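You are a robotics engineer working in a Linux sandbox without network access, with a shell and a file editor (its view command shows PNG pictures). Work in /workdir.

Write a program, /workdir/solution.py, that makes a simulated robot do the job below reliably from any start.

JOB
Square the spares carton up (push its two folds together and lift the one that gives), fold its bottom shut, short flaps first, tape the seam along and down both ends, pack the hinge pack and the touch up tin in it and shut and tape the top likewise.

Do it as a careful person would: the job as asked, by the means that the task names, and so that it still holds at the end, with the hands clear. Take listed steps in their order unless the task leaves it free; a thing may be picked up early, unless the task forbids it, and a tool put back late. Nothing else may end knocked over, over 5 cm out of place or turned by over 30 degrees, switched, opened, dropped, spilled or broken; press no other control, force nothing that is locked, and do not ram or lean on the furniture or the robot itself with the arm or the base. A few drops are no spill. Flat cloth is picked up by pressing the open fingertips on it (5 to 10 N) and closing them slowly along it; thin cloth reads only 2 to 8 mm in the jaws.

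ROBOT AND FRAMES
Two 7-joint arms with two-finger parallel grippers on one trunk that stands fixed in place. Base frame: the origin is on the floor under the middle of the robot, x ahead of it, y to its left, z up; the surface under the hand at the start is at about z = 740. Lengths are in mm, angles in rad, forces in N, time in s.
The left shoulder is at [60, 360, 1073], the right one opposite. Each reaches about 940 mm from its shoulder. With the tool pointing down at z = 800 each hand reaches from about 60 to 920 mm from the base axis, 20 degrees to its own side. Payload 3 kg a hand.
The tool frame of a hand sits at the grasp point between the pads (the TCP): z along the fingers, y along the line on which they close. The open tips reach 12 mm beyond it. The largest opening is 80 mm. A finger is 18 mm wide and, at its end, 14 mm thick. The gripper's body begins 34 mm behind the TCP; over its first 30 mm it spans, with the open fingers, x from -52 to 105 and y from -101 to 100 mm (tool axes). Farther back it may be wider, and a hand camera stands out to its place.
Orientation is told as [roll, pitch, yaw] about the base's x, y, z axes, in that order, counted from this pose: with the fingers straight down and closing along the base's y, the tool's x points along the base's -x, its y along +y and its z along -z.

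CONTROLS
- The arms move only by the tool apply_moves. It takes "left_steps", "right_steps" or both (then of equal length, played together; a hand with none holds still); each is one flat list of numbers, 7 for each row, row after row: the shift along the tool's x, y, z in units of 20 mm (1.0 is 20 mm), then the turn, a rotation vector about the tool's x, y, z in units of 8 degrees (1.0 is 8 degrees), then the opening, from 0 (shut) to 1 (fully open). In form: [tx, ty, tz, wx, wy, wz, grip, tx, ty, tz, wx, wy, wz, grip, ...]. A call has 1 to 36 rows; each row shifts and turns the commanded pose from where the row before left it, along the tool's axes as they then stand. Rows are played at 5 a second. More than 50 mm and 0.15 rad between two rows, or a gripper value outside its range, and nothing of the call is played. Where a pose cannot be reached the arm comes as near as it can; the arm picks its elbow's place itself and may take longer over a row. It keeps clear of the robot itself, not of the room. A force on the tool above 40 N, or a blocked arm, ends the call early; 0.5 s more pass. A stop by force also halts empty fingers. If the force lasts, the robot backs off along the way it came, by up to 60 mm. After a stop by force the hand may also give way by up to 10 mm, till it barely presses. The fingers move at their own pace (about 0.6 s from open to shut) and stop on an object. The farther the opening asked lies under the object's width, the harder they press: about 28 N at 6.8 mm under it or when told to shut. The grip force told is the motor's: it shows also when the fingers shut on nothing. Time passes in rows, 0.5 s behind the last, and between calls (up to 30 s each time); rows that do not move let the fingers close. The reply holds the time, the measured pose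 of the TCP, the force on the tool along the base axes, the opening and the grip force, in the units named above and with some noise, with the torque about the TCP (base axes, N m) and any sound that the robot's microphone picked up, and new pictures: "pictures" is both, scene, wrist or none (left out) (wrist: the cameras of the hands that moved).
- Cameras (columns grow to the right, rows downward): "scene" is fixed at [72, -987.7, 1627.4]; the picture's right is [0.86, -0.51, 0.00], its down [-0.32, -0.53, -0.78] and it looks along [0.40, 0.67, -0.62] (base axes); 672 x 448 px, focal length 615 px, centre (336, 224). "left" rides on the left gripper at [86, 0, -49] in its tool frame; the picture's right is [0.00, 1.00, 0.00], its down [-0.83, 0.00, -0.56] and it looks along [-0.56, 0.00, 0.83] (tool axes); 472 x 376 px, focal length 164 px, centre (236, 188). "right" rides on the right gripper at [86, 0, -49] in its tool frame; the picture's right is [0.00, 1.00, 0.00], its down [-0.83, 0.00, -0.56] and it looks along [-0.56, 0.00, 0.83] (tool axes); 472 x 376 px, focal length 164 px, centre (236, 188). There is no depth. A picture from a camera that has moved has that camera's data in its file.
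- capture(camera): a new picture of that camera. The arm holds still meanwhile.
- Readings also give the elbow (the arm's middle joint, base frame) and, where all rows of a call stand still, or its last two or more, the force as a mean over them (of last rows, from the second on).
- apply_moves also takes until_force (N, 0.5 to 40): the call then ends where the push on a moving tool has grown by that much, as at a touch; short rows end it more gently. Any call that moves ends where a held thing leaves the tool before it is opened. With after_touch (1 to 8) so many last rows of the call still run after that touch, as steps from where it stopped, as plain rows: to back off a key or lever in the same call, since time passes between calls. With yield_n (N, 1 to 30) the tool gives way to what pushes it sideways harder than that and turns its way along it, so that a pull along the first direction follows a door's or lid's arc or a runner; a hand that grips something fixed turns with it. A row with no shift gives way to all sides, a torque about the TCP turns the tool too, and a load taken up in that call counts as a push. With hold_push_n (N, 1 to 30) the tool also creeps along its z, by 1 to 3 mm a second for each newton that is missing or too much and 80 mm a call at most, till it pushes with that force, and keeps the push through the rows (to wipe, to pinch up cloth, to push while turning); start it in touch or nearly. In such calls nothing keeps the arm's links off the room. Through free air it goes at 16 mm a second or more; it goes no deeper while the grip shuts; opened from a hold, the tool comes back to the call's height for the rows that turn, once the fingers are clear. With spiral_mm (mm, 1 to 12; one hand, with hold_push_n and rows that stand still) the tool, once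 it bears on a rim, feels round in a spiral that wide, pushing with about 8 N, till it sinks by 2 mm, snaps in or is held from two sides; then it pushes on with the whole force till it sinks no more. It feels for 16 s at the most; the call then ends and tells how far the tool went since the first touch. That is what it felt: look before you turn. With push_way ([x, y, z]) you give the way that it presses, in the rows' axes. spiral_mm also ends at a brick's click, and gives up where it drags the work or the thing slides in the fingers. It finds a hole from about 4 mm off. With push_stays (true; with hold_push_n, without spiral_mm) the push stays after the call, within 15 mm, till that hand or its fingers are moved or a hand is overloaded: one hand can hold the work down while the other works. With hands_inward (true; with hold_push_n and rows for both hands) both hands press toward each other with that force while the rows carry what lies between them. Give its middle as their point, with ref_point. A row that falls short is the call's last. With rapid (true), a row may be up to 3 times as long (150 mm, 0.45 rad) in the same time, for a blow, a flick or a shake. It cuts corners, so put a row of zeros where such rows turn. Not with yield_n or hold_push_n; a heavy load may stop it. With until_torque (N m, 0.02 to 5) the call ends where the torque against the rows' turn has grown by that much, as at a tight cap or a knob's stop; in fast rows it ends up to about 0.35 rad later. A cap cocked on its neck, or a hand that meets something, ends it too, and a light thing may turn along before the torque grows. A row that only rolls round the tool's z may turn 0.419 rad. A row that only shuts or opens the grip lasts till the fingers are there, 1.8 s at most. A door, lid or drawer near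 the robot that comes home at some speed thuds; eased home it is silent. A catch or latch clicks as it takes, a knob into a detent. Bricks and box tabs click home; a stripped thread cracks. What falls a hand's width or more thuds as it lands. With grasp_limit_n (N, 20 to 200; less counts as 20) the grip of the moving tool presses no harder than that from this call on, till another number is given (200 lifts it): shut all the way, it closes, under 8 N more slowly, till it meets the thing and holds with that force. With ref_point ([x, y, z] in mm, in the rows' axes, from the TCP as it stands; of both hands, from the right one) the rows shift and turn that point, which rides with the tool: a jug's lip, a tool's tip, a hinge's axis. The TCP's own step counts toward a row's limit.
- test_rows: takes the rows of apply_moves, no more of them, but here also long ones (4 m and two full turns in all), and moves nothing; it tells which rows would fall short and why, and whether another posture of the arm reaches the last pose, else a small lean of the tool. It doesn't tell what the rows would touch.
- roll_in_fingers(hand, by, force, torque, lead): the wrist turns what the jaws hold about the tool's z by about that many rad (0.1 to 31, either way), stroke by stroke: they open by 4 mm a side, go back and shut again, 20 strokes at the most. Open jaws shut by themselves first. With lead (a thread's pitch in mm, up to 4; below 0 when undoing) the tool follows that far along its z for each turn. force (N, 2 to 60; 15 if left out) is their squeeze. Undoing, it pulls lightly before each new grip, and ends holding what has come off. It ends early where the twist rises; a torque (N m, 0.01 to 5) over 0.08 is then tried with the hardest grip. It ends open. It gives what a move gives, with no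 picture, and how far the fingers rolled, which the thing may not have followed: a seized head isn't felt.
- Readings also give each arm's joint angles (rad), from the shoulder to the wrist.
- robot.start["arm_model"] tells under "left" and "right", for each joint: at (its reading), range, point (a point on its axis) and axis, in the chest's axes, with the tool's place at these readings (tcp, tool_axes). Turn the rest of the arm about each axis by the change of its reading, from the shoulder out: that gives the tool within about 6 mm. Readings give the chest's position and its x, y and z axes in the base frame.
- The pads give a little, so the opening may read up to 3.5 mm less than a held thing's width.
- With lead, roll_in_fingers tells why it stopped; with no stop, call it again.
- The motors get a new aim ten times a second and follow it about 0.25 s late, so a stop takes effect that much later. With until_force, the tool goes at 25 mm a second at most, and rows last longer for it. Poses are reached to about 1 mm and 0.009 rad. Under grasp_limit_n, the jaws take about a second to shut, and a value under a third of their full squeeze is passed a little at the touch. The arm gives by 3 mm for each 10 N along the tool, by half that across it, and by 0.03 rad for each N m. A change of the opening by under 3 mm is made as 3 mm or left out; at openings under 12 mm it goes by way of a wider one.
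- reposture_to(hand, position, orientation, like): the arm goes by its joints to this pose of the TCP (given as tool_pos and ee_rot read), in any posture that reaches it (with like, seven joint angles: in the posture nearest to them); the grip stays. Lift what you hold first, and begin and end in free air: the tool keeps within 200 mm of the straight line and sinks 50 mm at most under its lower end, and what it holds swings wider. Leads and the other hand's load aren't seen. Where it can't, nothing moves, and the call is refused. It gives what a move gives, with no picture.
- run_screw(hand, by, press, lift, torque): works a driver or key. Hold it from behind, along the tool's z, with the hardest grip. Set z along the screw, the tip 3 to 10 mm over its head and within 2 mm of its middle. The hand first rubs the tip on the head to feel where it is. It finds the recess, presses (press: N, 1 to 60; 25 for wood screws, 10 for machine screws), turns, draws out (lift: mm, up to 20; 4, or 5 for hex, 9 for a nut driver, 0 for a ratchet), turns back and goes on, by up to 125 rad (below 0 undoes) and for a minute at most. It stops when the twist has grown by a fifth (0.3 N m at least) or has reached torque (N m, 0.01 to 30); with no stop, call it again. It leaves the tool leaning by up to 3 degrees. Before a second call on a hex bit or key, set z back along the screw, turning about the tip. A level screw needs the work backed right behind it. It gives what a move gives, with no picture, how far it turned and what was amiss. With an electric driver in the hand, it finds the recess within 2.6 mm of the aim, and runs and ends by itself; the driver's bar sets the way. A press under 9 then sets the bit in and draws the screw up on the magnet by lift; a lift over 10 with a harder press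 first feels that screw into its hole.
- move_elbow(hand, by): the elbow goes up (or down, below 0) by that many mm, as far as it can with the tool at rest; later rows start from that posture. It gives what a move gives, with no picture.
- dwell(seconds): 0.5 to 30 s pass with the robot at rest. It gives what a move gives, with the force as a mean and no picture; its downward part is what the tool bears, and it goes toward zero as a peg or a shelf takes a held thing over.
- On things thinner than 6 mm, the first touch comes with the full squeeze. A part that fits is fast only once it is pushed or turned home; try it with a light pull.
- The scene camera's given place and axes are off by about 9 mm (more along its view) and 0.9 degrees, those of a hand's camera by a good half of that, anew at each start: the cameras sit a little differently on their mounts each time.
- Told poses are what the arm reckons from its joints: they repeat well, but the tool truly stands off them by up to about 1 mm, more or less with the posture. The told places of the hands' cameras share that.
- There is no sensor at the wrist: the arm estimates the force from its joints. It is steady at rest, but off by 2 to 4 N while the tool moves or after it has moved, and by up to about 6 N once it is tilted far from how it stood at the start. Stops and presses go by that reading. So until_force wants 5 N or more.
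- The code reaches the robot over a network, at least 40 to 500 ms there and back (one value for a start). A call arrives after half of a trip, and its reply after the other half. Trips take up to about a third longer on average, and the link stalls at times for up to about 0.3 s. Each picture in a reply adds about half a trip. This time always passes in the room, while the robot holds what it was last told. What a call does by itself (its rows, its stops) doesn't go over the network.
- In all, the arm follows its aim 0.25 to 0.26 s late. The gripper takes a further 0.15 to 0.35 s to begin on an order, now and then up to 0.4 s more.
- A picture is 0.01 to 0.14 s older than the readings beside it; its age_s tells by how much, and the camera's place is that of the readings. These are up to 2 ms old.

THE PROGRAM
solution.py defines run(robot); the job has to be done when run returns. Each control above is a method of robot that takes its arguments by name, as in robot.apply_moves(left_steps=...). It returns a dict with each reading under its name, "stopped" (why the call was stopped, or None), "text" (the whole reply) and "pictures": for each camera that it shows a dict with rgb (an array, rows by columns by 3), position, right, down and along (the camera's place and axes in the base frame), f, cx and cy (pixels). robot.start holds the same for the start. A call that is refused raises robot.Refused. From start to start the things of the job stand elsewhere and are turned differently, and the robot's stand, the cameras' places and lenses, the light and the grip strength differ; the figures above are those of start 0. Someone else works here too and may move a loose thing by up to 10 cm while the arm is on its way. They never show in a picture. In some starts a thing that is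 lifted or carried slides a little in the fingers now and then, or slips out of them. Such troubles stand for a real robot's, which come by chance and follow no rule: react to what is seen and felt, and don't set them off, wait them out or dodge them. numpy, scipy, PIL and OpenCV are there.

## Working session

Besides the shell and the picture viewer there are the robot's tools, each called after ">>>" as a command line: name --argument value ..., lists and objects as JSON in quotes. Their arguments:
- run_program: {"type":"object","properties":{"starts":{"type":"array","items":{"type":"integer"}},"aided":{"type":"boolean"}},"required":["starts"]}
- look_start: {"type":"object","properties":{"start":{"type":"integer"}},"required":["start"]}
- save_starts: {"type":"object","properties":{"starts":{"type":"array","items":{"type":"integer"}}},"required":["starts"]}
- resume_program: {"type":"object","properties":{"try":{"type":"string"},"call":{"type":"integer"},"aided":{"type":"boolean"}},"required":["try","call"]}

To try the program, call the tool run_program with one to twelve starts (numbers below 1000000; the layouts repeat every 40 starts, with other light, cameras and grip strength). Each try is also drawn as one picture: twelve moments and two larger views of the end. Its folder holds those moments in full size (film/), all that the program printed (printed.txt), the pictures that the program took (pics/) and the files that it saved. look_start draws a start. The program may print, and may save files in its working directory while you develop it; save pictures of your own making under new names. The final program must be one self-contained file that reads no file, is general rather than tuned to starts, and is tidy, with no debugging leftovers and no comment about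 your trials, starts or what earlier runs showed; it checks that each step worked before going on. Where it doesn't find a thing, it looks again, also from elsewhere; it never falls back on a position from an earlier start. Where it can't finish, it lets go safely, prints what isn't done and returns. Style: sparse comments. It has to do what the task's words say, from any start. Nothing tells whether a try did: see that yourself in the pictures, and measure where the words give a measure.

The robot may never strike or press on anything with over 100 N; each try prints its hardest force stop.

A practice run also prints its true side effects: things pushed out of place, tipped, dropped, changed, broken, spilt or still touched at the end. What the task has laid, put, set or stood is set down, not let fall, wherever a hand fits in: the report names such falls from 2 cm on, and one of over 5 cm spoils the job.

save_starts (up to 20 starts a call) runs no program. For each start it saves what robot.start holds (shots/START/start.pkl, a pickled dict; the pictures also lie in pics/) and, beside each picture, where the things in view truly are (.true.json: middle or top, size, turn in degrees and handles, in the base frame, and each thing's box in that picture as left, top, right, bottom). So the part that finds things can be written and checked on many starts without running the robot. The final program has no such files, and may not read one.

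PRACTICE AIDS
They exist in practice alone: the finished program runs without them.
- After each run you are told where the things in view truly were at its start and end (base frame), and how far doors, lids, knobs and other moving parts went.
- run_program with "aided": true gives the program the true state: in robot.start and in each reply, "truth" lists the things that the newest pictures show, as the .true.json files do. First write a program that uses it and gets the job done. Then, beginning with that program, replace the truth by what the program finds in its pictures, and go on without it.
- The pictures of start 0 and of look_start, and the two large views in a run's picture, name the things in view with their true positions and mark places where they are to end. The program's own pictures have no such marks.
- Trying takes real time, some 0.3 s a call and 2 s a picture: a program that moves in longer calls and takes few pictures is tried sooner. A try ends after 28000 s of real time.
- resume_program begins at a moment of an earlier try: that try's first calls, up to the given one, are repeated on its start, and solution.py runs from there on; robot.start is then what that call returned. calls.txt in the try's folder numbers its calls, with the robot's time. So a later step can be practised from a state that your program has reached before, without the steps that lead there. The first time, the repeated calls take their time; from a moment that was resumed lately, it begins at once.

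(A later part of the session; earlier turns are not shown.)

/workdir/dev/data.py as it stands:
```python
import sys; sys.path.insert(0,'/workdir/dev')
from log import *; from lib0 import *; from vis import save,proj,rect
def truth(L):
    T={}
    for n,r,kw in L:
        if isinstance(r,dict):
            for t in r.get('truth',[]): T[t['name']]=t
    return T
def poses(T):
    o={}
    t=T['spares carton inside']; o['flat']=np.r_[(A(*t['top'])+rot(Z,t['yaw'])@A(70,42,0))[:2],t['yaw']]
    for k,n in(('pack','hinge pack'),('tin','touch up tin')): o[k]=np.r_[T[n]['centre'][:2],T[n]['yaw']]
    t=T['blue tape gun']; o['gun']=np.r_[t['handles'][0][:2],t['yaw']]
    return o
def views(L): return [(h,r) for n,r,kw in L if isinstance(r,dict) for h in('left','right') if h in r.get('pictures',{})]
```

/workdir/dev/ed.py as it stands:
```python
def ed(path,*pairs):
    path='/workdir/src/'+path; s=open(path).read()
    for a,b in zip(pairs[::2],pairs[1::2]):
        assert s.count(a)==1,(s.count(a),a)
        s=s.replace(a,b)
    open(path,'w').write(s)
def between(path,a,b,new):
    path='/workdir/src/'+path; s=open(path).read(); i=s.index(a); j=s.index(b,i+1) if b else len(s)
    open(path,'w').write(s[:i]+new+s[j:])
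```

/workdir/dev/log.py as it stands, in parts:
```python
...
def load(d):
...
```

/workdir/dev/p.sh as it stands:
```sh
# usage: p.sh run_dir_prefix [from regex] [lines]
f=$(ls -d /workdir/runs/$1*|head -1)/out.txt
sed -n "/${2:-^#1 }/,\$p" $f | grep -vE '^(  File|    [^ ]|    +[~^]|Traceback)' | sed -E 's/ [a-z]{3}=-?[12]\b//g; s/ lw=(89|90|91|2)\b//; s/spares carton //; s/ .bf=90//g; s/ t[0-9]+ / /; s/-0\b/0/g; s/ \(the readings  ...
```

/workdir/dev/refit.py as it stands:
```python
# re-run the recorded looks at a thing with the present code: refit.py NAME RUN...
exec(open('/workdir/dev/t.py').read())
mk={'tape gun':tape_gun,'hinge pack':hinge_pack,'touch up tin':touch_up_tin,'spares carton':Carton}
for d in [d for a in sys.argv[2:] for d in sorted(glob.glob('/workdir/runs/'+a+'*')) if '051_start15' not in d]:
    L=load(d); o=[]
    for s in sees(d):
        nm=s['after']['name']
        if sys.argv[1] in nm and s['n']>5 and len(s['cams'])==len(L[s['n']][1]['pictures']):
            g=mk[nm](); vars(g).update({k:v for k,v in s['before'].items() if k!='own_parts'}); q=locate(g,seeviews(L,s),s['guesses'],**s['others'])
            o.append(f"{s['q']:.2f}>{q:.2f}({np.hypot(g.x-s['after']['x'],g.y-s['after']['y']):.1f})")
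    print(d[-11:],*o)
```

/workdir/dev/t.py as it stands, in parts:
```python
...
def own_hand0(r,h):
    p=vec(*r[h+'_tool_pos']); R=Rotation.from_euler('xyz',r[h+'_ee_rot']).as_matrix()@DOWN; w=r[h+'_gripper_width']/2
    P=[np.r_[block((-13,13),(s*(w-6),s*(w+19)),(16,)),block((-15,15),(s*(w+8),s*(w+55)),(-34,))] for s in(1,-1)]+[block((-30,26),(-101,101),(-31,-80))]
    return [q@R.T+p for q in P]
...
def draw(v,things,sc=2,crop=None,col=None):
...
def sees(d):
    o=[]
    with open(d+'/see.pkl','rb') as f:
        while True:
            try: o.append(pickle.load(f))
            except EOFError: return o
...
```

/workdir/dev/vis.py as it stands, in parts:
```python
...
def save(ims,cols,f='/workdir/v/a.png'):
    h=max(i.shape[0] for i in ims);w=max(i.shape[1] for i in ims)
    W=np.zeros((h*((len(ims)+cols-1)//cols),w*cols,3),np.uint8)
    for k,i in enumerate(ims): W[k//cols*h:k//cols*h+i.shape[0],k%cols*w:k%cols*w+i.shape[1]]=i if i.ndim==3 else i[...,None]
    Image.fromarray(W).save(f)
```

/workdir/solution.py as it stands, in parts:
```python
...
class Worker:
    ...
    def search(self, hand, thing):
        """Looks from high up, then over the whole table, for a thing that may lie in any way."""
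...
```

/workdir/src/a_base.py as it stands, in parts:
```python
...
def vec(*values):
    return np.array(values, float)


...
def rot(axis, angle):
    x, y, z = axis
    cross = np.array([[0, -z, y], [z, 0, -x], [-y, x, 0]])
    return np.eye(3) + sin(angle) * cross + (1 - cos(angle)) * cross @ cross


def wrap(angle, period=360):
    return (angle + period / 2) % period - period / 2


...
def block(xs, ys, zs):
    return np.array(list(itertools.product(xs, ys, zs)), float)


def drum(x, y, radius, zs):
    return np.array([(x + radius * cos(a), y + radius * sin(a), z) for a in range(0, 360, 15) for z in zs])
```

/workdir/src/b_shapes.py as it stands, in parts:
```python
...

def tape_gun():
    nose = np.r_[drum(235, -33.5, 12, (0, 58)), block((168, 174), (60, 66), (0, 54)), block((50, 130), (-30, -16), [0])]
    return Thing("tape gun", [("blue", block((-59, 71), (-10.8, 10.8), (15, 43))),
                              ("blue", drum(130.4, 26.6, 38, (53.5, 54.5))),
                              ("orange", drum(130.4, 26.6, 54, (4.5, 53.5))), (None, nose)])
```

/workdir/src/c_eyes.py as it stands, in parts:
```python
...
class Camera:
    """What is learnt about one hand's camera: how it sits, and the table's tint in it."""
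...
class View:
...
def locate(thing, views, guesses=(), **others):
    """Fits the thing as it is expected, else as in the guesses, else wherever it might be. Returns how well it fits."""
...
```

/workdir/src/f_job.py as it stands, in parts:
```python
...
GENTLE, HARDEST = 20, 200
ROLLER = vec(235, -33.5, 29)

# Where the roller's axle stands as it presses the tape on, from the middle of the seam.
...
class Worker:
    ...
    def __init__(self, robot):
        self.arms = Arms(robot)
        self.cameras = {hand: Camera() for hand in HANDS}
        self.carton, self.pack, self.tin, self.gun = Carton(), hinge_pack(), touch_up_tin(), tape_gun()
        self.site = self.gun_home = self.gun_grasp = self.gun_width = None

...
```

>>> run_program --starts '[17,35,10,23,30,2,16,18]' --aided true

```text
start 17: the program ran to its end; ended at 762 s after 285 calls; force stops 0; side effects: none; picture: runs/053_start17/film.png
truly, at the start (base frame, mm): spares carton middle [749.0, -168.0, 742.0], turned -117.0 degrees; hinge pack middle [838.0, 65.0, 760.0], turned 23.0 degrees; spares carton inside top [712.0, -149.0, 813.0], turned -117.0 degrees; touch up tin middle [819.0, 204.0, 769.0], turned -36.0 degrees; spares carton back bottom flap middle [611.0, -255.0, 751.0], turned to 0.0 degrees (shut 90.0, open 0.0); spares carton right wall middle [672.0, -320.0, 744.0], turned to 2.0 degrees (shut 90.0, open 0.0); spares carton back wall middle [685.0, -293.0, 751.0], turned to 178.0 degrees (shut 90.0, open 0.0); circuit breaker middle [735.0, 375.0, 778.0], turned -90.0 degrees; spares carton back top flap middle [760.0, -331.0, 751.0], turned to 0.0 degrees (shut 90.0, open 0.0); circuit breaker middle [735.0, 425.0, 778.0], turned -90.0 degrees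; thumb screw middle [635.0, 460.0, 758.0], turned -90.0 degrees; spares carton front bottom flap middle [674.0, -130.0, 742.0], turned to 0.0 degrees (shut 90.0, open 0.0); spares carton left bottom flap middle [692.0, -105.0, 748.0], turned to 0.0 degrees (shut 90.0, open 0.0); fault current switch middle [735.0, 490.0, 778.0], turned -90.0 degrees; spares carton left wall middle [763.0, -142.0, 748.0], turned to 2.0 degrees (shut 90.0, open 0.0); circuit breaker middle [865.0, 390.0, 778.0], turned -90.0 degrees
truly, at the end (base frame, mm): spares carton middle [634.0, 34.0, 790.0], turned 1.0 degrees; spares carton back top flap middle [636.0, -74.0, 838.0], turned to 90.3 degrees (shut 90.0, open 0.0); spares carton front top flap middle [635.0, -2.0, 838.0], turned to 90.3 degrees (shut 90.0, open 0.0); spares carton left top flap middle [569.0, -39.0, 834.0], turned to 90.0 degrees (shut 90.0, open 0.0); spares carton right top flap middle [701.0, -37.0, 834.0], turned to 90.0 degrees (shut 90.0, open 0.0); spares carton back wall middle [637.0, -110.0, 790.0], turned to 90.2 degrees (shut 90.0, open 0.0); spares carton left wall middle [533.0, -40.0, 790.0], turned to 89.8 degrees (shut 90.0, open 0.0); circuit breaker middle [735.0, 375.0, 778.0], turned -90.0 degrees; circuit breaker middle [735.0, 425.0, 778.0], turned -90.0 degrees
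truly, parts that move: spares carton back bottom flap turns from 90 (shut) to 0 (open) degrees: 0 at the start, 0 to 90.3 on the way, 90 at the end; spares carton right wall turns from 90 (shut) to 0 (open) degrees: 2 at the start, 2 to 104.1 on the way, 89.8 at the end; spares carton back wall turns from 90 (shut) to 0 (open) degrees: 178 at the start, 75.9 to 178 on the way, 90.2 at the end; spares carton back top flap turns from 90 (shut) to 0 (open) degrees: 0 at the start, -65.4 to 90.3 on the way, 90.3 at the end; spares carton front bottom flap turns from 90 (shut) to 0 (open) degrees: 0 at the start, 0 to 90.3 on the way, 90 at the end; spares carton left bottom flap turns from 90 (shut) to 0 (open) degrees: 0 at the start, 0 to 93.3 on the way, 89.7 at the end; spares carton left wall turns from 90 (shut) to 0 (open) degrees: 2 at the start, 2 to 104.1 on the way, 89.8 at the end; spares carton right bottom flap turns from 90 (shut) to 0 (open) degrees: -0 at the start, -0 to 93.2 on the way, 89.7 at the end

start 35: the program ran to its end; ended at 705 s after 286 calls; force stops 0; side effects: none; picture: runs/053_start35/film.png
truly, at the start (base frame, mm): spares carton middle [624.0, -99.0, 742.0], turned -63.0 degrees; hinge pack middle [698.0, 113.0, 760.0], turned 53.0 degrees; spares carton inside top [586.0, -119.0, 813.0], turned -63.0 degrees; touch up tin middle [818.0, 56.0, 769.0], turned 137.0 degrees; spares carton back bottom flap middle [614.0, -262.0, 751.0], turned to 0.0 degrees (shut 90.0, open 0.0); spares carton front bottom flap middle [549.0, -138.0, 742.0], turned to 0.0 degrees (shut 90.0, open 0.0); spares carton back wall middle [688.0, -223.0, 751.0], turned to 178.0 degrees (shut 90.0, open 0.0); circuit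 breaker middle [685.0, 375.0, 778.0], turned -90.0 degrees; spares carton left bottom flap middle [539.0, -109.0, 748.0], turned to 0.0 degrees (shut 90.0, open 0.0); circuit breaker middle [685.0, 425.0, 778.0], turned -90.0 degrees; thumb screw middle [585.0, 460.0, 758.0], turned -90.0 degrees; spares carton left wall middle [610.0, -73.0, 748.0], turned to 2.0 degrees (shut 90.0, open 0.0); spares carton back top flap middle [763.0, -185.0, 751.0], turned to 0.0 degrees (shut 90.0, open 0.0); blue tape gun middle [701.0, -527.0, 769.0], turned 8.0 degrees; spares carton left top flap middle [681.0, -36.0, 748.0], turned to 0.0 degrees (shut 90.0, open 0.0); fault current switch middle [685.0, 490.0, 778.0], turned -90.0 degrees
truly, at the end (base frame, mm): spares carton middle [596.0, 48.0, 790.0], turned 1.0 degrees; spares carton back top flap middle [598.0, -60.0, 838.0], turned to 90.3 degrees (shut 90.0, open 0.0); spares carton front top flap middle [597.0, 12.0, 838.0], turned to 90.3 degrees (shut 90.0, open 0.0); spares carton left top flap middle [531.0, -25.0, 834.0], turned to 90.0 degrees (shut 90.0, open 0.0); spares carton right top flap middle [664.0, -23.0, 834.0], turned to 90.0 degrees (shut 90.0, open 0.0); spares carton back wall middle [599.0, -96.0, 790.0], turned to 90.3 degrees (shut 90.0, open 0.0); spares carton left wall middle [496.0, -26.0, 790.0], turned to 89.7 degrees (shut 90.0, open 0.0); circuit breaker middle [685.0, 375.0, 778.0], turned -90.0 degrees; circuit breaker middle [685.0, 425.0, 778.0], turned -90.0 degrees; thumb screw middle [585.0, 460.0, 758.0], turned -90.0 degrees; circuit breaker middle [815.0, 390.0, 778.0], turned -90.0 degrees
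truly, parts that move: spares carton back bottom flap turns from 90 (shut) to 0 (open) degrees: 0 at the start, 0 to 90.3 on the way, 90 at the end; spares carton front bottom flap turns from 90 (shut) to 0 (open) degrees: 0 at the start, 0 to 90.2 on the way, 90 at the end; spares carton back wall turns from 90 (shut) to 0 (open) degrees: 178 at the start, 75.2 to 178 on the way, 90.3 at the end; spares carton left bottom flap turns from 90 (shut) to 0 (open) degrees: 0 at the start, 0 to 93.4 on the way, 89.7 at the end; spares carton left wall turns from 90 (shut) to 0 (open) degrees: 2 at the start, 2 to 104.8 on the way, 89.7 at the end; spares carton back top flap turns from 90 (shut) to 0 (open) degrees: 0 at the start, -66.1 to 90.3 on the way, 90.3 at the end; spares carton left top flap turns from 90 (shut) to 0 (open) degrees: 0 at the start, -0.9 to 93.3 on the way, 90 at the end; spares carton front top flap turns from 90 (shut) to 0 (open) degrees: 0 at the start, -65.7 to 90.3 on the way, 90.3 at the end

start 10: the program ran to its end; ended at 808 s after 330 calls; force stops 0; side effects: none; picture: runs/053_start10/film.png
truly, at the start (base frame, mm): hinge pack middle [672.0, 24.0, 760.0], turned 120.0 degrees; spares carton inside top [714.0, -134.0, 813.0], turned -112.0 degrees; touch up tin middle [806.0, 73.0, 769.0], turned 52.0 degrees; spares carton back bottom flap middle [623.0, -249.0, 751.0], turned to 0.0 degrees (shut 90.0, open 0.0); spares carton right bottom flap middle [615.0, -278.0, 744.0], turned to -0.0 degrees (shut 90.0, open 0.0); spares carton back wall middle [701.0, -280.0, 751.0], turned to 178.0 degrees (shut 90.0, open 0.0); spares carton front bottom flap middle [675.0, -119.0, 742.0], turned to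 0.0 degrees (shut 90.0, open 0.0); spares carton right wall middle [690.0, -308.0, 744.0], turned to 2.0 degrees (shut 90.0, open 0.0); spares carton left bottom flap middle [690.0, -92.0, 748.0], turned to 0.0 degrees (shut 90.0, open 0.0); circuit breaker middle [735.0, 375.0, 778.0], turned -90.0 degrees; spares carton left wall middle [764.0, -122.0, 748.0], turned to 2.0 degrees (shut 90.0, open 0.0); spares carton back top flap middle [779.0, -311.0, 751.0], turned to 0.0 degrees (shut 90.0, open 0.0); circuit breaker middle [735.0, 425.0, 778.0], turned -90.0 degrees; spares carton right top flap middle [764.0, -337.0, 744.0], turned to -0.0 degrees (shut 90.0, open 0.0); thumb screw middle [635.0, 460.0, 758.0], turned -90.0 degrees; circuit breaker middle [865.0, 390.0, 778.0], turned -90.0 degrees
truly, at the end (base frame, mm): spares carton middle [631.0, 37.0, 790.0], turned 0.0 degrees; spares carton back top flap middle [632.0, -71.0, 838.0], turned to 90.3 degrees (shut 90.0, open 0.0); spares carton front top flap middle [631.0, 1.0, 838.0], turned to 90.3 degrees (shut 90.0, open 0.0); spares carton left top flap middle [566.0, -35.0, 834.0], turned to 89.9 degrees (shut 90.0, open 0.0); spares carton right top flap middle [698.0, -35.0, 834.0], turned to 89.9 degrees (shut 90.0, open 0.0); spares carton back wall middle [632.0, -107.0, 790.0], turned to 90.3 degrees (shut 90.0, open 0.0); spares carton left wall middle [530.0, -35.0, 790.0], turned to 89.7 degrees (shut 90.0, open 0.0); spares carton right wall middle [734.0, -35.0, 790.0], turned to 89.7 degrees (shut 90.0, open 0.0); circuit breaker middle [735.0, 375.0, 778.0], turned -90.0 degrees; circuit breaker middle [735.0, 425.0, 778.0], turned -90.0 degrees; blue tape gun middle [732.0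, -512.0, 769.0], turned 10.0 degrees
truly, parts that move: spares carton back bottom flap turns from 90 (shut) to 0 (open) degrees: 0 at the start, -0.3 to 90.3 on the way, 90 at the end; spares carton right bottom flap turns from 90 (shut) to 0 (open) degrees: -0 at the start, -0 to 93.3 on the way, 89.7 at the end; spares carton back wall turns from 90 (shut) to 0 (open) degrees: 178 at the start, 79.7 to 178 on the way, 90.3 at the end; spares carton front bottom flap turns from 90 (shut) to 0 (open) degrees: 0 at the start, 0 to 90.3 on the way, 90 at the end; spares carton right wall turns from 90 (shut) to 0 (open) degrees: 2 at the start, 2 to 100.3 on the way, 89.7 at the end; spares carton left bottom flap turns from 90 (shut) to 0 (open) degrees: 0 at the start, 0 to 93.8 on the way, 89.7 at the end; spares carton left wall turns from 90 (shut) to 0 (open) degrees: 2 at the start, 2 to 100.3 on the way, 89.7 at the end; spares carton back top flap turns from 90 (shut) to 0 (open) degrees: 0 at the start, -66.5 to 90.3 on the way, 90.3 at the end

start 23: the program ran to its end; ended at 789 s after 290 calls; force stops 0; side effects: none; picture: runs/053_start23/film.png
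truly, at the start (base frame, mm): spares carton middle [688.0, 30.0, 742.0], turned -73.0 degrees; hinge pack middle [770.0, 216.0, 760.0], turned -101.0 degrees; spares carton inside top [648.0, 18.0, 813.0], turned -73.0 degrees; touch up tin middle [815.0, 341.0, 769.0], turned 156.0 degrees; spares carton back bottom flap middle [648.0, -128.0, 751.0], turned to 0.0 degrees (shut 90.0, open 0.0); spares carton front bottom flap middle [608.0, 6.0, 742.0], turned to 0.0 degrees (shut 90.0, open 0.0); spares carton left bottom flap middle [603.0, 36.0, 748.0], turned to 0.0 degrees (shut 90.0, open 0.0); spares carton right bottom flap middle [660.0, -156.0, 744.0], turned to -0.0 degrees (shut 90.0, open 0.0); spares carton back wall middle [728.0, -104.0, 751.0], turned to 178.0 degrees (shut 90.0, open 0.0); spares carton left wall middle [679.0, 59.0, 748.0], turned to 2.0 degrees (shut 90.0, open 0.0); spares carton right wall middle [737.0, -133.0, 744.0], turned to 2.0 degrees (shut 90.0, open 0.0); spares carton back top flap middle [808.0, -80.0, 751.0], turned to 0.0 degrees (shut 90.0, open 0.0); spares carton left top flap middle [756.0, 82.0, 748.0], turned to 0.0 degrees (shut 90.0, open 0.0); spares carton front top flap middle [768.0, 54.0, 742.0], turned to 0.0 degrees (shut 90.0, open 0.0); circuit breaker middle [735.0, 475.0, 778.0], turned -90.0 degrees; spares carton right top flap middle [813.0, -110.0, 744.0], turned to -0.0 degrees (shut 90.0, open 0.0)
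truly, at the end (base frame, mm): spares carton middle [631.0, 35.0, 790.0], turned 1.0 degrees; spares carton back top flap middle [633.0, -73.0, 838.0], turned to 90.3 degrees (shut 90.0, open 0.0); spares carton front top flap middle [632.0, -1.0, 838.0], turned to 90.3 degrees (shut 90.0, open 0.0); spares carton left top flap middle [566.0, -38.0, 834.0], turned to 90.0 degrees (shut 90.0, open 0.0); spares carton right top flap middle [699.0, -36.0, 834.0], turned to 90.0 degrees (shut 90.0, open 0.0); spares carton back wall middle [634.0, -109.0, 790.0], turned to 90.2 degrees (shut 90.0, open 0.0); spares carton left wall middle [531.0, -39.0, 790.0], turned to 89.8 degrees (shut 90.0, open 0.0); spares carton right wall middle [734.0, -35.0, 790.0], turned to 89.8 degrees (shut 90.0, open 0.0); blue tape gun middle [748.0, -390.0, 769.0], turned -1.0 degrees
truly, parts that move: spares carton back bottom flap turns from 90 (shut) to 0 (open) degrees: 0 at the start, -0.2 to 90.3 on the way, 90 at the end; spares carton front bottom flap turns from 90 (shut) to 0 (open) degrees: 0 at the start, 0 to 90.3 on the way, 90 at the end; spares carton left bottom flap turns from 90 (shut) to 0 (open) degrees: 0 at the start, 0 to 93.6 on the way, 89.7 at the end; spares carton right bottom flap turns from 90 (shut) to 0 (open) degrees: -0 at the start, -0.1 to 93 on the way, 89.7 at the end; spares carton back wall turns from 90 (shut) to 0 (open) degrees: 178 at the start, 80.9 to 178 on the way, 90.2 at the end; spares carton left wall turns from 90 (shut) to 0 (open) degrees: 2 at the start, 2 to 99.1 on the way, 89.8 at the end; spares carton right wall turns from 90 (shut) to 0 (open) degrees: 2 at the start, 2 to 99.1 on the way, 89.8 at the end; spares carton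 back top flap turns from 90 (shut) to 0 (open) degrees: 0 at the start, -66.8 to 90.3 on the way, 90.3 at the end

start 30: the program ran to its end; ended at 353 s after 134 calls; force stops 0; side effects: none; picture: runs/053_start30/film.png
truly, at the start (base frame, mm): spares carton middle [579.0, -120.0, 742.0], turned -72.0 degrees; hinge pack middle [742.0, 22.0, 760.0], turned 31.0 degrees; spares carton inside top [539.0, -134.0, 813.0], turned -72.0 degrees; touch up tin middle [856.0, 69.0, 769.0], turned -145.0 degrees; spares carton back bottom flap middle [543.0, -279.0, 751.0], turned to 0.0 degrees (shut 90.0, open 0.0); spares carton right bottom flap middle [556.0, -307.0, 744.0], turned to -0.0 degrees (shut 90.0, open 0.0); circuit breaker middle [635.0, 325.0, 778.0], turned -90.0 degrees; spares carton back wall middle [623.0, -253.0, 751.0], turned to 178.0 degrees (shut 90.0, open 0.0); spares carton right wall middle [632.0, -282.0, 744.0], turned to 2.0 degrees (shut 90.0, open 0.0); circuit breaker middle [635.0, 375.0, 778.0], turned -90.0 degrees; spares carton front bottom flap middle [499.0, -147.0, 742.0], turned to 0.0 degrees (shut 90.0, open 0.0); spares carton left bottom flap middle [494.0, -117.0, 748.0], turned to 0.0 degrees (shut 90.0, open 0.0); thumb screw middle [535.0, 410.0, 758.0], turned -90.0 degrees; spares carton back top flap middle [702.0, -227.0, 751.0], turned to 0.0 degrees (shut 90.0, open 0.0); spares carton left wall middle [569.0, -92.0, 748.0], turned to 2.0 degrees (shut 90.0, open 0.0); spares carton right top flap middle [708.0, -257.0, 744.0], turned to -0.0 degrees (shut 90.0, open 0.0)
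truly, at the end (base frame, mm): spares carton middle [576.0, -99.0, 859.0], turned -1.0 degrees; hinge pack middle [540.0, 275.0, 760.0], turned 90.0 degrees; touch up tin middle [809.0, 214.0, 769.0], turned 150.0 degrees; circuit breaker middle [635.0, 375.0, 778.0], turned -90.0 degrees; circuit breaker middle [635.0, 325.0, 778.0], turned -90.0 degrees; fault current switch middle [635.0, 440.0, 778.0], turned -90.0 degrees; blue tape gun middle [800.0, -351.0, 789.0], turned -60.0 degrees; circuit breaker middle [765.0, 390.0, 778.0], turned -90.0 degrees; circuit breaker middle [765.0, 340.0, 778.0], turned -90.0 degrees; circuit breaker middle [765.0, 440.0, 778.0], turned -90.0 degrees; thumb screw middle [535.0, 410.0, 758.0], turned -90.0 degrees; spares carton front bottom flap middle [577.0, -73.0, 931.0], turned to 47.8 degrees (shut 90.0, open 0.0); spares carton right bottom flap middle [644.0, -28.0, 905.0], turned to 86.6 degrees (shut 90.0, open 0.0); spares carton back bottom flap middle [578.0, 18.0, 931.0], turned to 47.8 degrees (shut 90.0, open 0.0); spares carton back wall middle [578.0, 44.0, 859.0], turned to 90.2 degrees (shut 90.0, open 0.0); spares carton front top flap middle [576.0, -99.0, 775.0], turned to 1.2 degrees (shut 90.0, open 0.0)
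truly, parts that move: spares carton back bottom flap turns from 90 (shut) to 0 (open) degrees: 0 at the start, -0.3 to 90.3 on the way, 47.8 at the end; spares carton right bottom flap turns from 90 (shut) to 0 (open) degrees: -0 at the start, -0.1 to 93.9 on the way, 86.6 at the end; spares carton back wall turns from 90 (shut) to 0 (open) degrees: 178 at the start, 76.2 to 178 on the way, 90.2 at the end; spares carton right wall turns from 90 (shut) to 0 (open) degrees: 2 at the start, 2 to 103.8 on the way, 89.8 at the end; spares carton front bottom flap turns from 90 (shut) to 0 (open) degrees: 0 at the start, 0 to 90.3 on the way, 47.8 at the end; spares carton left bottom flap turns from 90 (shut) to 0 (open) degrees: 0 at the start, 0 to 93.8 on the way, 86.6 at the end; spares carton back top flap turns from 90 (shut) to 0 (open) degrees: 0 at the start, -1 to 0.6 on the way, 0.1 at the end; spares carton left wall turns from 90 (shut) to 0 (open) degrees: 2 at the start, 2 to 103.8 on the way, 89.8 at the end

start 2: the program ran to its end; ended at 744 s after 307 calls; force stops 0; side effects: none; picture: runs/053_start2/film.png
truly, at the start (base frame, mm): spares carton middle [646.0, -10.0, 742.0], turned -95.0 degrees; hinge pack middle [657.0, 223.0, 760.0], turned -174.0 degrees; spares carton inside top [604.0, -7.0, 813.0], turned -95.0 degrees; touch up tin middle [865.0, 252.0, 769.0], turned -124.0 degrees; spares carton back bottom flap middle [550.0, -142.0, 751.0], turned to 0.0 degrees (shut 90.0, open 0.0); spares carton back wall middle [634.0, -150.0, 751.0], turned to 178.0 degrees (shut 90.0, open 0.0); spares carton back top flap middle [717.0, -157.0, 751.0], turned to 0.0 degrees (shut 90.0, open 0.0); blue tape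 gun middle [720.0, -330.0, 769.0], turned 15.0 degrees; circuit breaker middle [685.0, 475.0, 778.0], turned -90.0 degrees; spares carton left bottom flap middle [569.0, 27.0, 748.0], turned to 0.0 degrees (shut 90.0, open 0.0); circuit breaker middle [685.0, 525.0, 778.0], turned -90.0 degrees; spares carton front bottom flap middle [563.0, -3.0, 742.0], turned to 0.0 degrees (shut 90.0, open 0.0); thumb screw middle [585.0, 560.0, 758.0], turned -90.0 degrees; spares carton left wall middle [649.0, 20.0, 748.0], turned to 2.0 degrees (shut 90.0, open 0.0); spares carton front top flap middle [730.0, -18.0, 742.0], turned to 0.0 degrees (shut 90.0, open 0.0); spares carton left top flap middle [728.0, 13.0, 748.0], turned to 0.0 degrees (shut 90.0, open 0.0)
truly, at the end (base frame, mm): spares carton middle [594.0, 66.0, 790.0], turned 1.0 degrees; spares carton back top flap middle [596.0, -42.0, 838.0], turned to 90.3 degrees (shut 90.0, open 0.0); spares carton front top flap middle [594.0, 30.0, 838.0], turned to 90.3 degrees (shut 90.0, open 0.0); spares carton left top flap middle [529.0, -7.0, 834.0], turned to 90.0 degrees (shut 90.0, open 0.0); spares carton right top flap middle [661.0, -5.0, 834.0], turned to 90.0 degrees (shut 90.0, open 0.0); spares carton back wall middle [597.0, -78.0, 790.0], turned to 90.2 degrees (shut 90.0, open 0.0); spares carton left wall middle [493.0, -8.0, 790.0], turned to 89.8 degrees (shut 90.0, open 0.0); spares carton right wall middle [697.0, -4.0, 790.0], turned to 89.8 degrees (shut 90.0, open 0.0); spares carton front bottom flap middle [594.0, 30.0, 742.0], turned to 90.0 degrees (shut 90.0, open 0.0); blue tape gun middle [721.0, -332.0, 769.0], turned 16.0 degrees; circuit breaker middle [685.0, 475.0, 778.0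], turned -90.0 degrees
truly, parts that move: spares carton back bottom flap turns from 90 (shut) to 0 (open) degrees: 0 at the start, 0 to 90.3 on the way, 90 at the end; spares carton back wall turns from 90 (shut) to 0 (open) degrees: 178 at the start, 76.6 to 178 on the way, 90.2 at the end; spares carton back top flap turns from 90 (shut) to 0 (open) degrees: 0 at the start, -66.9 to 90.3 on the way, 90.3 at the end; spares carton left bottom flap turns from 90 (shut) to 0 (open) degrees: 0 at the start, 0 to 93.7 on the way, 89.7 at the end; spares carton front bottom flap turns from 90 (shut) to 0 (open) degrees: 0 at the start, 0 to 90.3 on the way, 90 at the end; spares carton left wall turns from 90 (shut) to 0 (open) degrees: 2 at the start, 2 to 103.5 on the way, 89.8 at the end; spares carton front top flap turns from 90 (shut) to 0 (open) degrees: 0 at the start, -66.4 to 90.3 on the way, 90.3 at the end; spares carton left top flap turns from 90 (shut) to 0 (open) degrees: 0 at the start, -0.5 to 93.6 on the way, 90 at the end

start 16: the program ran to its end; ended at 804 s after 314 calls; force stops 0; side effects: none; picture: runs/053_start16/film.png
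truly, at the start (base frame, mm): hinge pack middle [729.0, 234.0, 760.0], turned 157.0 degrees; spares carton inside top [770.0, 24.0, 813.0], turned 175.0 degrees; touch up tin middle [827.0, 143.0, 769.0], turned 117.0 degrees; spares carton back top flap middle [619.0, -88.0, 751.0], turned to 0.0 degrees (shut 90.0, open 0.0); circuit breaker middle [685.0, 425.0, 778.0], turned -90.0 degrees; thumb screw middle [585.0, 510.0, 758.0], turned -90.0 degrees; circuit breaker middle [685.0, 475.0, 778.0], turned -90.0 degrees; spares carton back wall middle [627.0, -5.0, 751.0], turned to 178.0 degrees (shut 90.0, open 0.0); spares carton back bottom flap middle [635.0, 79.0, 751.0], turned to 0.0 degrees (shut 90.0, open 0.0); spares carton front top flap middle [758.0, -101.0, 742.0], turned to 0.0 degrees (shut 90.0, open 0.0); spares carton left top flap middle [789.0, -100.0, 748.0], turned to 0.0 degrees (shut 90.0, open 0.0); fault current switch middle [685.0, 540.0, 778.0], turned -90.0 degrees; blue tape gun middle [757.0, -392.0, 769.0], turned 25.0 degrees; circuit breaker middle [815.0, 440.0, 778.0], turned -90.0 degrees; spares carton left wall middle [796.0, -21.0, 748.0], turned to 2.0 degrees (shut 90.0, open 0.0); circuit breaker middle [815.0, 490.0, 778.0], turned -90.0 degrees
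truly, at the end (base frame, mm): spares carton middle [595.0, 45.0, 790.0], turned 0.0 degrees; spares carton back top flap middle [596.0, -63.0, 838.0], turned to 90.3 degrees (shut 90.0, open 0.0); spares carton front top flap middle [595.0, 9.0, 838.0], turned to 90.3 degrees (shut 90.0, open 0.0); spares carton left top flap middle [529.0, -28.0, 834.0], turned to 90.0 degrees (shut 90.0, open 0.0); spares carton right top flap middle [662.0, -27.0, 834.0], turned to 90.0 degrees (shut 90.0, open 0.0); spares carton back wall middle [596.0, -99.0, 790.0], turned to 90.2 degrees (shut 90.0, open 0.0); spares carton left wall middle [494.0, -28.0, 790.0], turned to 89.8 degrees (shut 90.0, open 0.0); spares carton right wall middle [697.0, -27.0, 790.0], turned to 89.8 degrees (shut 90.0, open 0.0); blue tape gun middle [760.0, -394.0, 769.0], turned 25.0 degrees; circuit breaker middle [685.0, 425.0, 778.0], turned -90.0 degrees
truly, parts that move: spares carton back top flap turns from 90 (shut) to 0 (open) degrees: 0 at the start, -66.8 to 90.3 on the way, 90.3 at the end; spares carton back wall turns from 90 (shut) to 0 (open) degrees: 178 at the start, 76.3 to 178 on the way, 90.2 at the end; spares carton back bottom flap turns from 90 (shut) to 0 (open) degrees: 0 at the start, -0.4 to 90.3 on the way, 90 at the end; spares carton front top flap turns from 90 (shut) to 0 (open) degrees: 0 at the start, -66.4 to 90.3 on the way, 90.3 at the end; spares carton left top flap turns from 90 (shut) to 0 (open) degrees: 0 at the start, -0.9 to 93.6 on the way, 90 at the end; spares carton left wall turns from 90 (shut) to 0 (open) degrees: 2 at the start, 2 to 103.7 on the way, 89.8 at the end; spares carton front bottom flap turns from 90 (shut) to 0 (open) degrees: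 0 at the start, 0 to 90.3 on the way, 90 at the end; spares carton left bottom flap turns from 90 (shut) to 0 (open) degrees: 0 at the start, 0 to 93.6 on the way, 89.7 at the end

start 18: the program ran to its end; ended at 727 s after 306 calls; force stops 0; side effects: none; picture: runs/053_start18/film.png
truly, at the start (base frame, mm): spares carton middle [601.0, -161.0, 742.0], turned 27.0 degrees; hinge pack middle [551.0, 69.0, 760.0], turned 11.0 degrees; spares carton inside top [620.0, -198.0, 813.0], turned 27.0 degrees; touch up tin middle [707.0, 123.0, 769.0], turned 32.0 degrees; spares carton back top flap middle [687.0, -22.0, 751.0], turned to 0.0 degrees (shut 90.0, open 0.0); spares carton left bottom flap middle [610.0, -245.0, 748.0], turned to 0.0 degrees (shut 90.0, open 0.0); blue tape gun middle [678.0, -415.0, 769.0], turned 7.0 degrees; circuit breaker middle [635.0, 425.0, 778.0], turned -90.0 degrees; spares carton front bottom flap middle [639.0, -235.0, 742.0], turned to 0.0 degrees (shut 90.0, open 0.0); spares carton left wall middle [574.0, -174.0, 748.0], turned to 2.0 degrees (shut 90.0, open 0.0); spares carton back wall middle [726.0, -97.0, 751.0], turned to 178.0 degrees (shut 90.0, open 0.0); circuit breaker middle [765.0, 440.0, 778.0], turned -90.0 degrees; spares carton front top flap middle [563.0, -86.0, 742.0], turned to 0.0 degrees (shut 90.0, open 0.0); circuit breaker middle [635.0, 475.0, 778.0], turned -90.0 degrees; spares carton left top flap middle [538.0, -103.0, 748.0], turned to 0.0 degrees (shut 90.0, open 0.0); circuit breaker middle [765.0, 490.0, 778.0], turned -90.0 degrees
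truly, at the end (base frame, mm): spares carton middle [595.0, 44.0, 790.0], turned 0.0 degrees; spares carton back top flap middle [595.0, -64.0, 838.0], turned to 90.3 degrees (shut 90.0, open 0.0); spares carton front top flap middle [595.0, 8.0, 838.0], turned to 90.3 degrees (shut 90.0, open 0.0); spares carton right top flap middle [661.0, -28.0, 834.0], turned to 90.0 degrees (shut 90.0, open 0.0); spares carton left top flap middle [529.0, -28.0, 834.0], turned to 90.0 degrees (shut 90.0, open 0.0); spares carton back wall middle [595.0, -100.0, 790.0], turned to 90.2 degrees (shut 90.0, open 0.0); spares carton right wall middle [697.0, -28.0, 790.0], turned to 89.8 degrees (shut 90.0, open 0.0); spares carton left wall middle [493.0, -28.0, 790.0], turned to 89.8 degrees (shut 90.0, open 0.0); blue tape gun middle [678.0, -419.0, 769.0], turned 7.0 degrees; circuit breaker middle [635.0, 425.0, 778.0], turned -90.0 degrees; spares carton leaflet middle [973.0, -222.0, 873.0], turned -84.0 degrees
truly, parts that move: spares carton back top flap turns from 90 (shut) to 0 (open) degrees: 0 at the start, -65.6 to 90.3 on the way, 90.3 at the end; spares carton left bottom flap turns from 90 (shut) to 0 (open) degrees: 0 at the start, 0 to 93.8 on the way, 89.7 at the end; spares carton front bottom flap turns from 90 (shut) to 0 (open) degrees: 0 at the start, 0 to 90 on the way, 90 at the end; spares carton left wall turns from 90 (shut) to 0 (open) degrees: 2 at the start, 2 to 100 on the way, 89.8 at the end; spares carton back wall turns from 90 (shut) to 0 (open) degrees: 178 at the start, 80 to 178 on the way, 90.2 at the end; spares carton front top flap turns from 90 (shut) to 0 (open) degrees: 0 at the start, -67.5 to 90.3 on the way, 90.3 at the end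; spares carton left top flap turns from 90 (shut) to 0 (open) degrees: 0 at the start, -1 to 93.4 on the way, 90 at the end; spares carton back bottom flap turns from 90 (shut) to 0 (open) degrees: 0 at the start, -0.1 to 90.3 on the way, 90 at the end
```

```bash
cd /workdir; python3 dev/sum.py 053 | cut -c1-170 | head -70
```

```text
053_start10 #330 see_carton:731 t808 lay40 F(21, '#98 fold_long_flaps:979') pack q0.57 e3.3 tin q0.59 e1.7 gun q0.63 e2.1 carton q0.76 e2.5
      #13 set_aside:798 t35 stopped in row 4 (left hand): the held thing left the tool; 
      #13 Could not set aside: the hand is empty.
      #41 set_aside:799 t98 stopped in row 10 (left hand): the held thing left the tool;
      #41 Could not set aside: the hand is empty.
053_start16 #314 see_carton:731 t804 lay36 F(20, '#76 fold_long_flaps:979') pack q0.68 e1.9 tin q0.55 e1.6 gun q0.53 e1.2 carton q0.76 e1.1
      #188 Could not put in: the hand is empty.
053_start17 #285 see_carton:731 t761 lay36 F(20, '#32 lift_fold:903') pack q0.69 e2.7 tin q0.69 e2.1 gun q0.71 e2.0 carton q0.74 e2.3
053_start18 #306 see_carton:731 t727 lay42 F(22, '#229 fold_long_flaps:979') pack q0.80 e1.3 tin q0.68 e1.3 gun q0.56 e1.9 carton q0.79 e1.0
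      #188 Could not put in: the hand is empty.
053_start2 #307 see_carton:731 t744 lay36 F(21, '#236 fold_long_flaps:979') pack q0.75 e1.4 tin q0.65 e1.4 gun q0.56 e1.7 carton q0.74 e2.1
      #170 pick:791 t403 stopped in row 4 (left hand): the held thing left the tool; 
      #170 Could not put in: the hand is empty.
      #195 Could not put in: the hand is empty.
053_start23 #290 see_carton:731 t789 lay37 F(22, '#121 draw_tape:1097') pack q0.46 e1.7 tin q0.62 e1.7 gun q0.57 e3.1 carton q0.80 e1.9
      #171 Could not put in: the hinge pack is not seen in the carton.
053_start30 #134 back_off:562 t353 lay0 F(27, '#95 fold_long_flaps:979') pack q0.66 e1.5 tin q0.63 e1.9 gun q0.00 e1.8 carton q0.79 e1.5
      #13 set_aside:798 t32 stopped in row 4 (left hand): the held thing left the tool; 
      #13 Could not set aside: the hand is empty.
      #23 Could not set aside: the hand is empty.
      #124 draw_tape:1085 t315 heardstopped in row 4 (right hand): the held thing left the 
      #124 Could not tape: the hand is empty.
      #134 Stopped, as the tape gun was not found. Still to do: shut and tape the bottom, pack the hinge pack, pack the t
053_start35 #286 see_carton:731 t705 lay37 F(20, '#258 draw_tape:1091') pack q0.58 e1.8 tin q0.47 e1.1 gun q0.56 e2.0 carton q0.65 e1.3
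```

```bash
cd /workdir; cp solution.py keep/v053_traced.py; cat src/*.py > keep/v053.py; python3 - <<'E'
import glob,re,numpy as np
for d in sorted(glob.glob('runs/04[0-9]*')+glob.glob('runs/05*')):
    if '051_start15' in d: continue
    try: T=open(d+'/out.txt').read().split('\n')
    except: continue
    prev=None; ev=[]; n=0
    for i,l in enumerate(T):
        m=re.search(r' in\[(.*?)\] (t\d+|p-?\d+ d-?\d+)',l)
        if l.startswith('#'):
            if m:
                n+=1
                v=np.array(m[1].split(),float)
                if prev is not None and (abs(v[2]-prev[2])>2.5 or np.abs(v-prev).max()>4.5) and ' lay:' not in l: ev.append(f"slide {l.split()[0]} {l.split()[1]} {(v-prev).astype(int)}")
                prev=v
            elif not re.search(r' w\d',l): prev=None
        if 'hand is empty' in l or 'slipped' in l: ev.append('OUT '+' '.join(T[i-1].split()[:3])+' '+''.join(re.findall(r' w[\d.]+',T[i-1])))
    if ev: print(d[5:],n,ev)
E
sh dev/p.sh 053_start30 '^#117 ' 20 | sed -E 's/ (lw|lbf|rbf)=[0-9]+//g' | cut -c1-170
```

```text
046_start58 84 ['slide #155 put_gun_back:885 [ 2 14 -3]']
046_start76 59 ['slide #155 pick:678 [ 0  0 15]']
047_start58 105 ['slide #25 set_aside:688 [1 0 3]']
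048_start36 105 ['OUT #163 put_in:1077 t386 ']
048_start40 128 ['slide #106 draw_tape:1016 [ -2 -19   0]', 'slide #128 draw_tape:1019 [ -2 -10   0]']
048_start76 101 ['slide #83 draw_tape:1016 [ 0 -5  0]', 'OUT #145 put_in:1077 t365 ', 'slide #231 draw_tape:1016 [-1 -5  0]']
049_start15 155 ['OUT #263 take_gun:809 t630  w0.0']
049_start40 170 ['slide #112 draw_tape:1054 [ -2 -10   0]', 'slide #169 draw_tape:1054 [-1 -6  1]']
051_start30 55 ['OUT #136 put_gun_back:824 t313  w0.0']
051_start40 126 ['slide #105 draw_tape:1071 [ -1 -11   0]', 'slide #144 put_gun_back:823 [-1  4 -5]', 'slide #145 put_gun_back:824 [1 1 4]', 'slide #262 draw_tape:1071 [ -1 -10  -1]']
052_start10 16 ['OUT #28 set_aside:796 t63 ']
052_start15 125 ['slide #188 put_in:1147 [ 0  1 -3]']
052_start4 113 ['slide #235 draw_tape:1079 [-1 -5  0]']
053_start10 129 ['OUT #13 set_aside:798 t35 ', 'OUT #41 set_aside:799 t98 ', 'slide #140 draw_tape:1087 [-1 -7  0]', 'slide #290 draw_tape:1087 [ -1 -10  -1]', 'slide #324 put_gun_back:838 [ 0  3 -3]']
053_start16 123 ['OUT #188 pick:788 t483  w0.0']
053_start18 123 ['OUT #188 pick:788 t444 ']
053_start2 119 ['slide #94 take_gun:833 [-1  0 15]', 'OUT #170 pick:791 t403 ', 'OUT #195 pick:788 t470 ']
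053_start30 22 ['OUT #13 set_aside:798 t32 ', 'OUT #23 pick:788 t62 ', 'OUT #124 draw_tape:1085 t315  w0.0']
#117 take_gun:826 R[699 -610 767] F[0 3 2] w22.1 bbf=40 fbf=40 in[59 -1 -2] p-1 d0 
#118 take_gun:833 R[747 -563 863] F[-5 0 -3] w22.1 bbf=40 fbf=40 in[59 0 -1] p0 d0 
#119 take_gun:834 R[746 -564 1032] F[-5 0 -2] w22.1 bbf=40 fbf=40 in[60 0 -1] p0 d-1 
#120 see_carton:731 L[594 97 1079] F[1 1 0] bbf=40 fbf=40 in[59 0 -1] p0 d0 
   SEE q0.96 [594.  -26.9  0.2] {'corner': 90, 'bottom_short': 93, 'bottom_long': 39, 'long_skew': 1} err [-1.   0.1 0.2]
#121 draw_tape:1081 L[521 -26 1002] F[1 1 1] bbf=40 fbf=40 in[59 0 -1] p0 d0 
#122 draw_tape:1082 L[520 -26 927] F[1 0 18] bbf=85 fbf=85 in[59 0 -1] p0 d-1 
#123 draw_tape:1083 L[520 -27 924] F[-2 2 19] w50.2 in[59 0 0] p0 d-1 
#124 draw_tape:1085 R[713 -444 1081] F[-5 -1 2] w0.0 bbf=86 fbf=86 heard: thud | stopped in row 4 (right hand): the held thing left the tool; the commanded pose is now th
Could not tape: the hand is empty.
#125 back_off:562 L[490 -26 1048] F[1 0 1] R[713 -444 1082] F[-5 -1 2] bbf=48 fbf=48 
#126 search:744 L[561 265 1068] F[0 0 2] R[560 -335 1060] F[0 2 1] bbf=48 fbf=48 
#127 search:745 R[713 -444 1010] F[0 1 2] bbf=48 fbf=48 
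#128 search:745 R[713 -443 1010] F[0 2 2] bbf=48 fbf=48 
   SEE tape gun q0.00 [ 713.4 -443.6    8.9] {} err [ -39.6 -174.6  -21.1]
#129 look_round:689 L[561 420 1088] F[1 2 0] R[560 -420 1080] F[0 1 2] bbf=48 fbf=48 
#130 look_round:689 L[520 180 1051] F[1 0 0] R[520 -180 1050] F[0 1 2] bbf=48 fbf=48 
#131 look_round:689 L[600 131 1080] F[-1 2 1] R[600 -130 1080] F[0 2 2] bbf=48 fbf=48 
#132 look_round:689 L[699 201 1021] F[-1 1 -1] R[699 -200 1020] F[-1 2 1] bbf=48 fbf=48 
#133 look_round:689 L[651 380 1060] F[1 2 -1] R[650 -380 1059] F[-1 3 1] bbf=48 fbf=48 
```

```bash
cd /workdir; python3 - <<'E'
exec(open('/workdir/dev/t.py').read())
d='/workdir/runs/053_start30'; L=load(d); ims=[]
for n in range(125,134):
    r=L[n][1]
    if 'right' in r['pictures'] and len(ims)<3: ims.append(r['pictures']['right']['rgb'][::-1,::-1]); print([t for t in r['truth'] if 'gun' in t['name'] or 'leaf' in t['name']])
d='/workdir/runs/053_start23'; L=load(d); ims.append(L[171][1]['pictures']['left']['rgb'][::-1,::-1]); print([t for t in L[171][1]['truth'] if 'pack' in t['name']])
save(ims,2)
E
```

```text
[{'name': 'blue tape gun', 'centre': [800.0, -351.0, 789.0], 'size': [307.0, 125.0, 58.0], 'yaw': -60.0, 'tilt': 90, 'foot_top_z': [676.0, 903.0], 'handles': [[753.0, -269.0, 772.0]]}]
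[{'name': 'blue tape gun', 'centre': [800.0, -351.0, 789.0], 'size': [307.0, 125.0, 58.0], 'yaw': -60.0, 'tilt': 90, 'foot_top_z': [676.0, 903.0], 'handles': [[753.0, -269.0, 772.0]]}]
[{'name': 'blue tape gun', 'centre': [800.0, -351.0, 789.0], 'size': [307.0, 125.0, 58.0], 'yaw': -60.0, 'tilt': 90, 'foot_top_z': [676.0, 903.0], 'handles': [[753.0, -269.0, 772.0]]}]
[{'name': 'hinge pack', 'centre': [579.0, -39.0, 767.0], 'size': [50.0, 90.0, 40.0], 'yaw': 91.0, 'tilt': 0, 'foot_top_z': [747.0, 787.0]}]
```

View /workdir/v/a.png

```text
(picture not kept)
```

```bash
cd /workdir
python3 - <<'E'
exec(open('dev/ed.py').read())
between('b_shapes.py',"def tape_gun():",None,'''class Gun(Thing):
    """Own axes: x along the handle toward the nose, z from the side plate along the roll's axle."""

    ROLL, ROLLER = vec(130.4, 26.6, 29), vec(235, -33.5, 29)
    LEANS = {"base": (0, 0), "rim": (-20, -90), "face": (0, -180), "belly": (-5, 90)}

    def __init__(self):
        super().__init__("tape gun", **{rest: self.attitude(0, *lean) for rest, lean in self.LEANS.items()})

    @staticmethod
    def attitude(yaw, pitch, roll):
        return rot(Z, yaw) @ rot(Y, pitch) @ rot(X, roll)

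    def heading(self):
        """The yaw, within the range that the right wrist can turn through."""
        return wrap(self.yaw - 45) + 45

    def parts(self):
        nose = np.r_[drum(*self.ROLLER[:2], 12, (0, 58)), block((168, 174), (60, 66), (0, 54)), block((50, 130), (-30, -16), [0])]
        hub = [("blue", drum(*self.ROLL[:2], 38, (53.5, 54.5)))] if self.rest == "base" else []
        return [("blue", block((-59, 71), (-10.8, 10.8), (15, 43))), *hub,
                ("orange", drum(*self.ROLL[:2], 54, (4.5, 53.5))), (None, nose)]

''')
s=open('src/f_job.py').read()
s=s.replace("ROLLER = vec(235, -33.5, 29)\n","").replace("ROLLER","Gun.ROLLER").replace("tape_gun()","Gun()")
open('src/f_job.py','w').write(s)
E
sed -i 's/tape_gun/Gun/' dev/refit.py
python3 - <<'E'
exec(open('/workdir/dev/t.py').read())
d='/workdir/runs/053_start30'; L=load(d); S=sees(d); cv=[s for s in S if s['n']==128][0]['cams'][0]
def vw(n):
    c=Camera(); vars(c).update(cv); r=L[n][1]; return View(c,r['pictures']['right'],own_hand0(r,'right'))
for ns in ((127,),(128,),(129,),(133,),(127,128)):
    g=Gun(); g.x,g.y=713,-443; t=time.time(); V=[vw(n) for n in ns]
    print(ns,round(locate(g,V,[{'rest':r} for r in g.rests]),2),g.rest,vec(g.x,g.y,g.yaw),round(time.time()-t,1))
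save([draw(v,[g],2,crop=(420,340)) for v in V],2)
E
```

```text
(127,) 0.66 rim [ 724.9  -288.77  -59.08] 4.4
(128,) 0.55 rim [ 725.2  -287.6   -58.91] 4.5
(129,) 0.46 base [ 713. -443.    0.] 4.4
(133,) 0.6 rim [ 724.36 -287.52  -59.06] 4.3
(127, 128) 0.64 rim [ 725.37 -288.06  -59.12] 4.5
```

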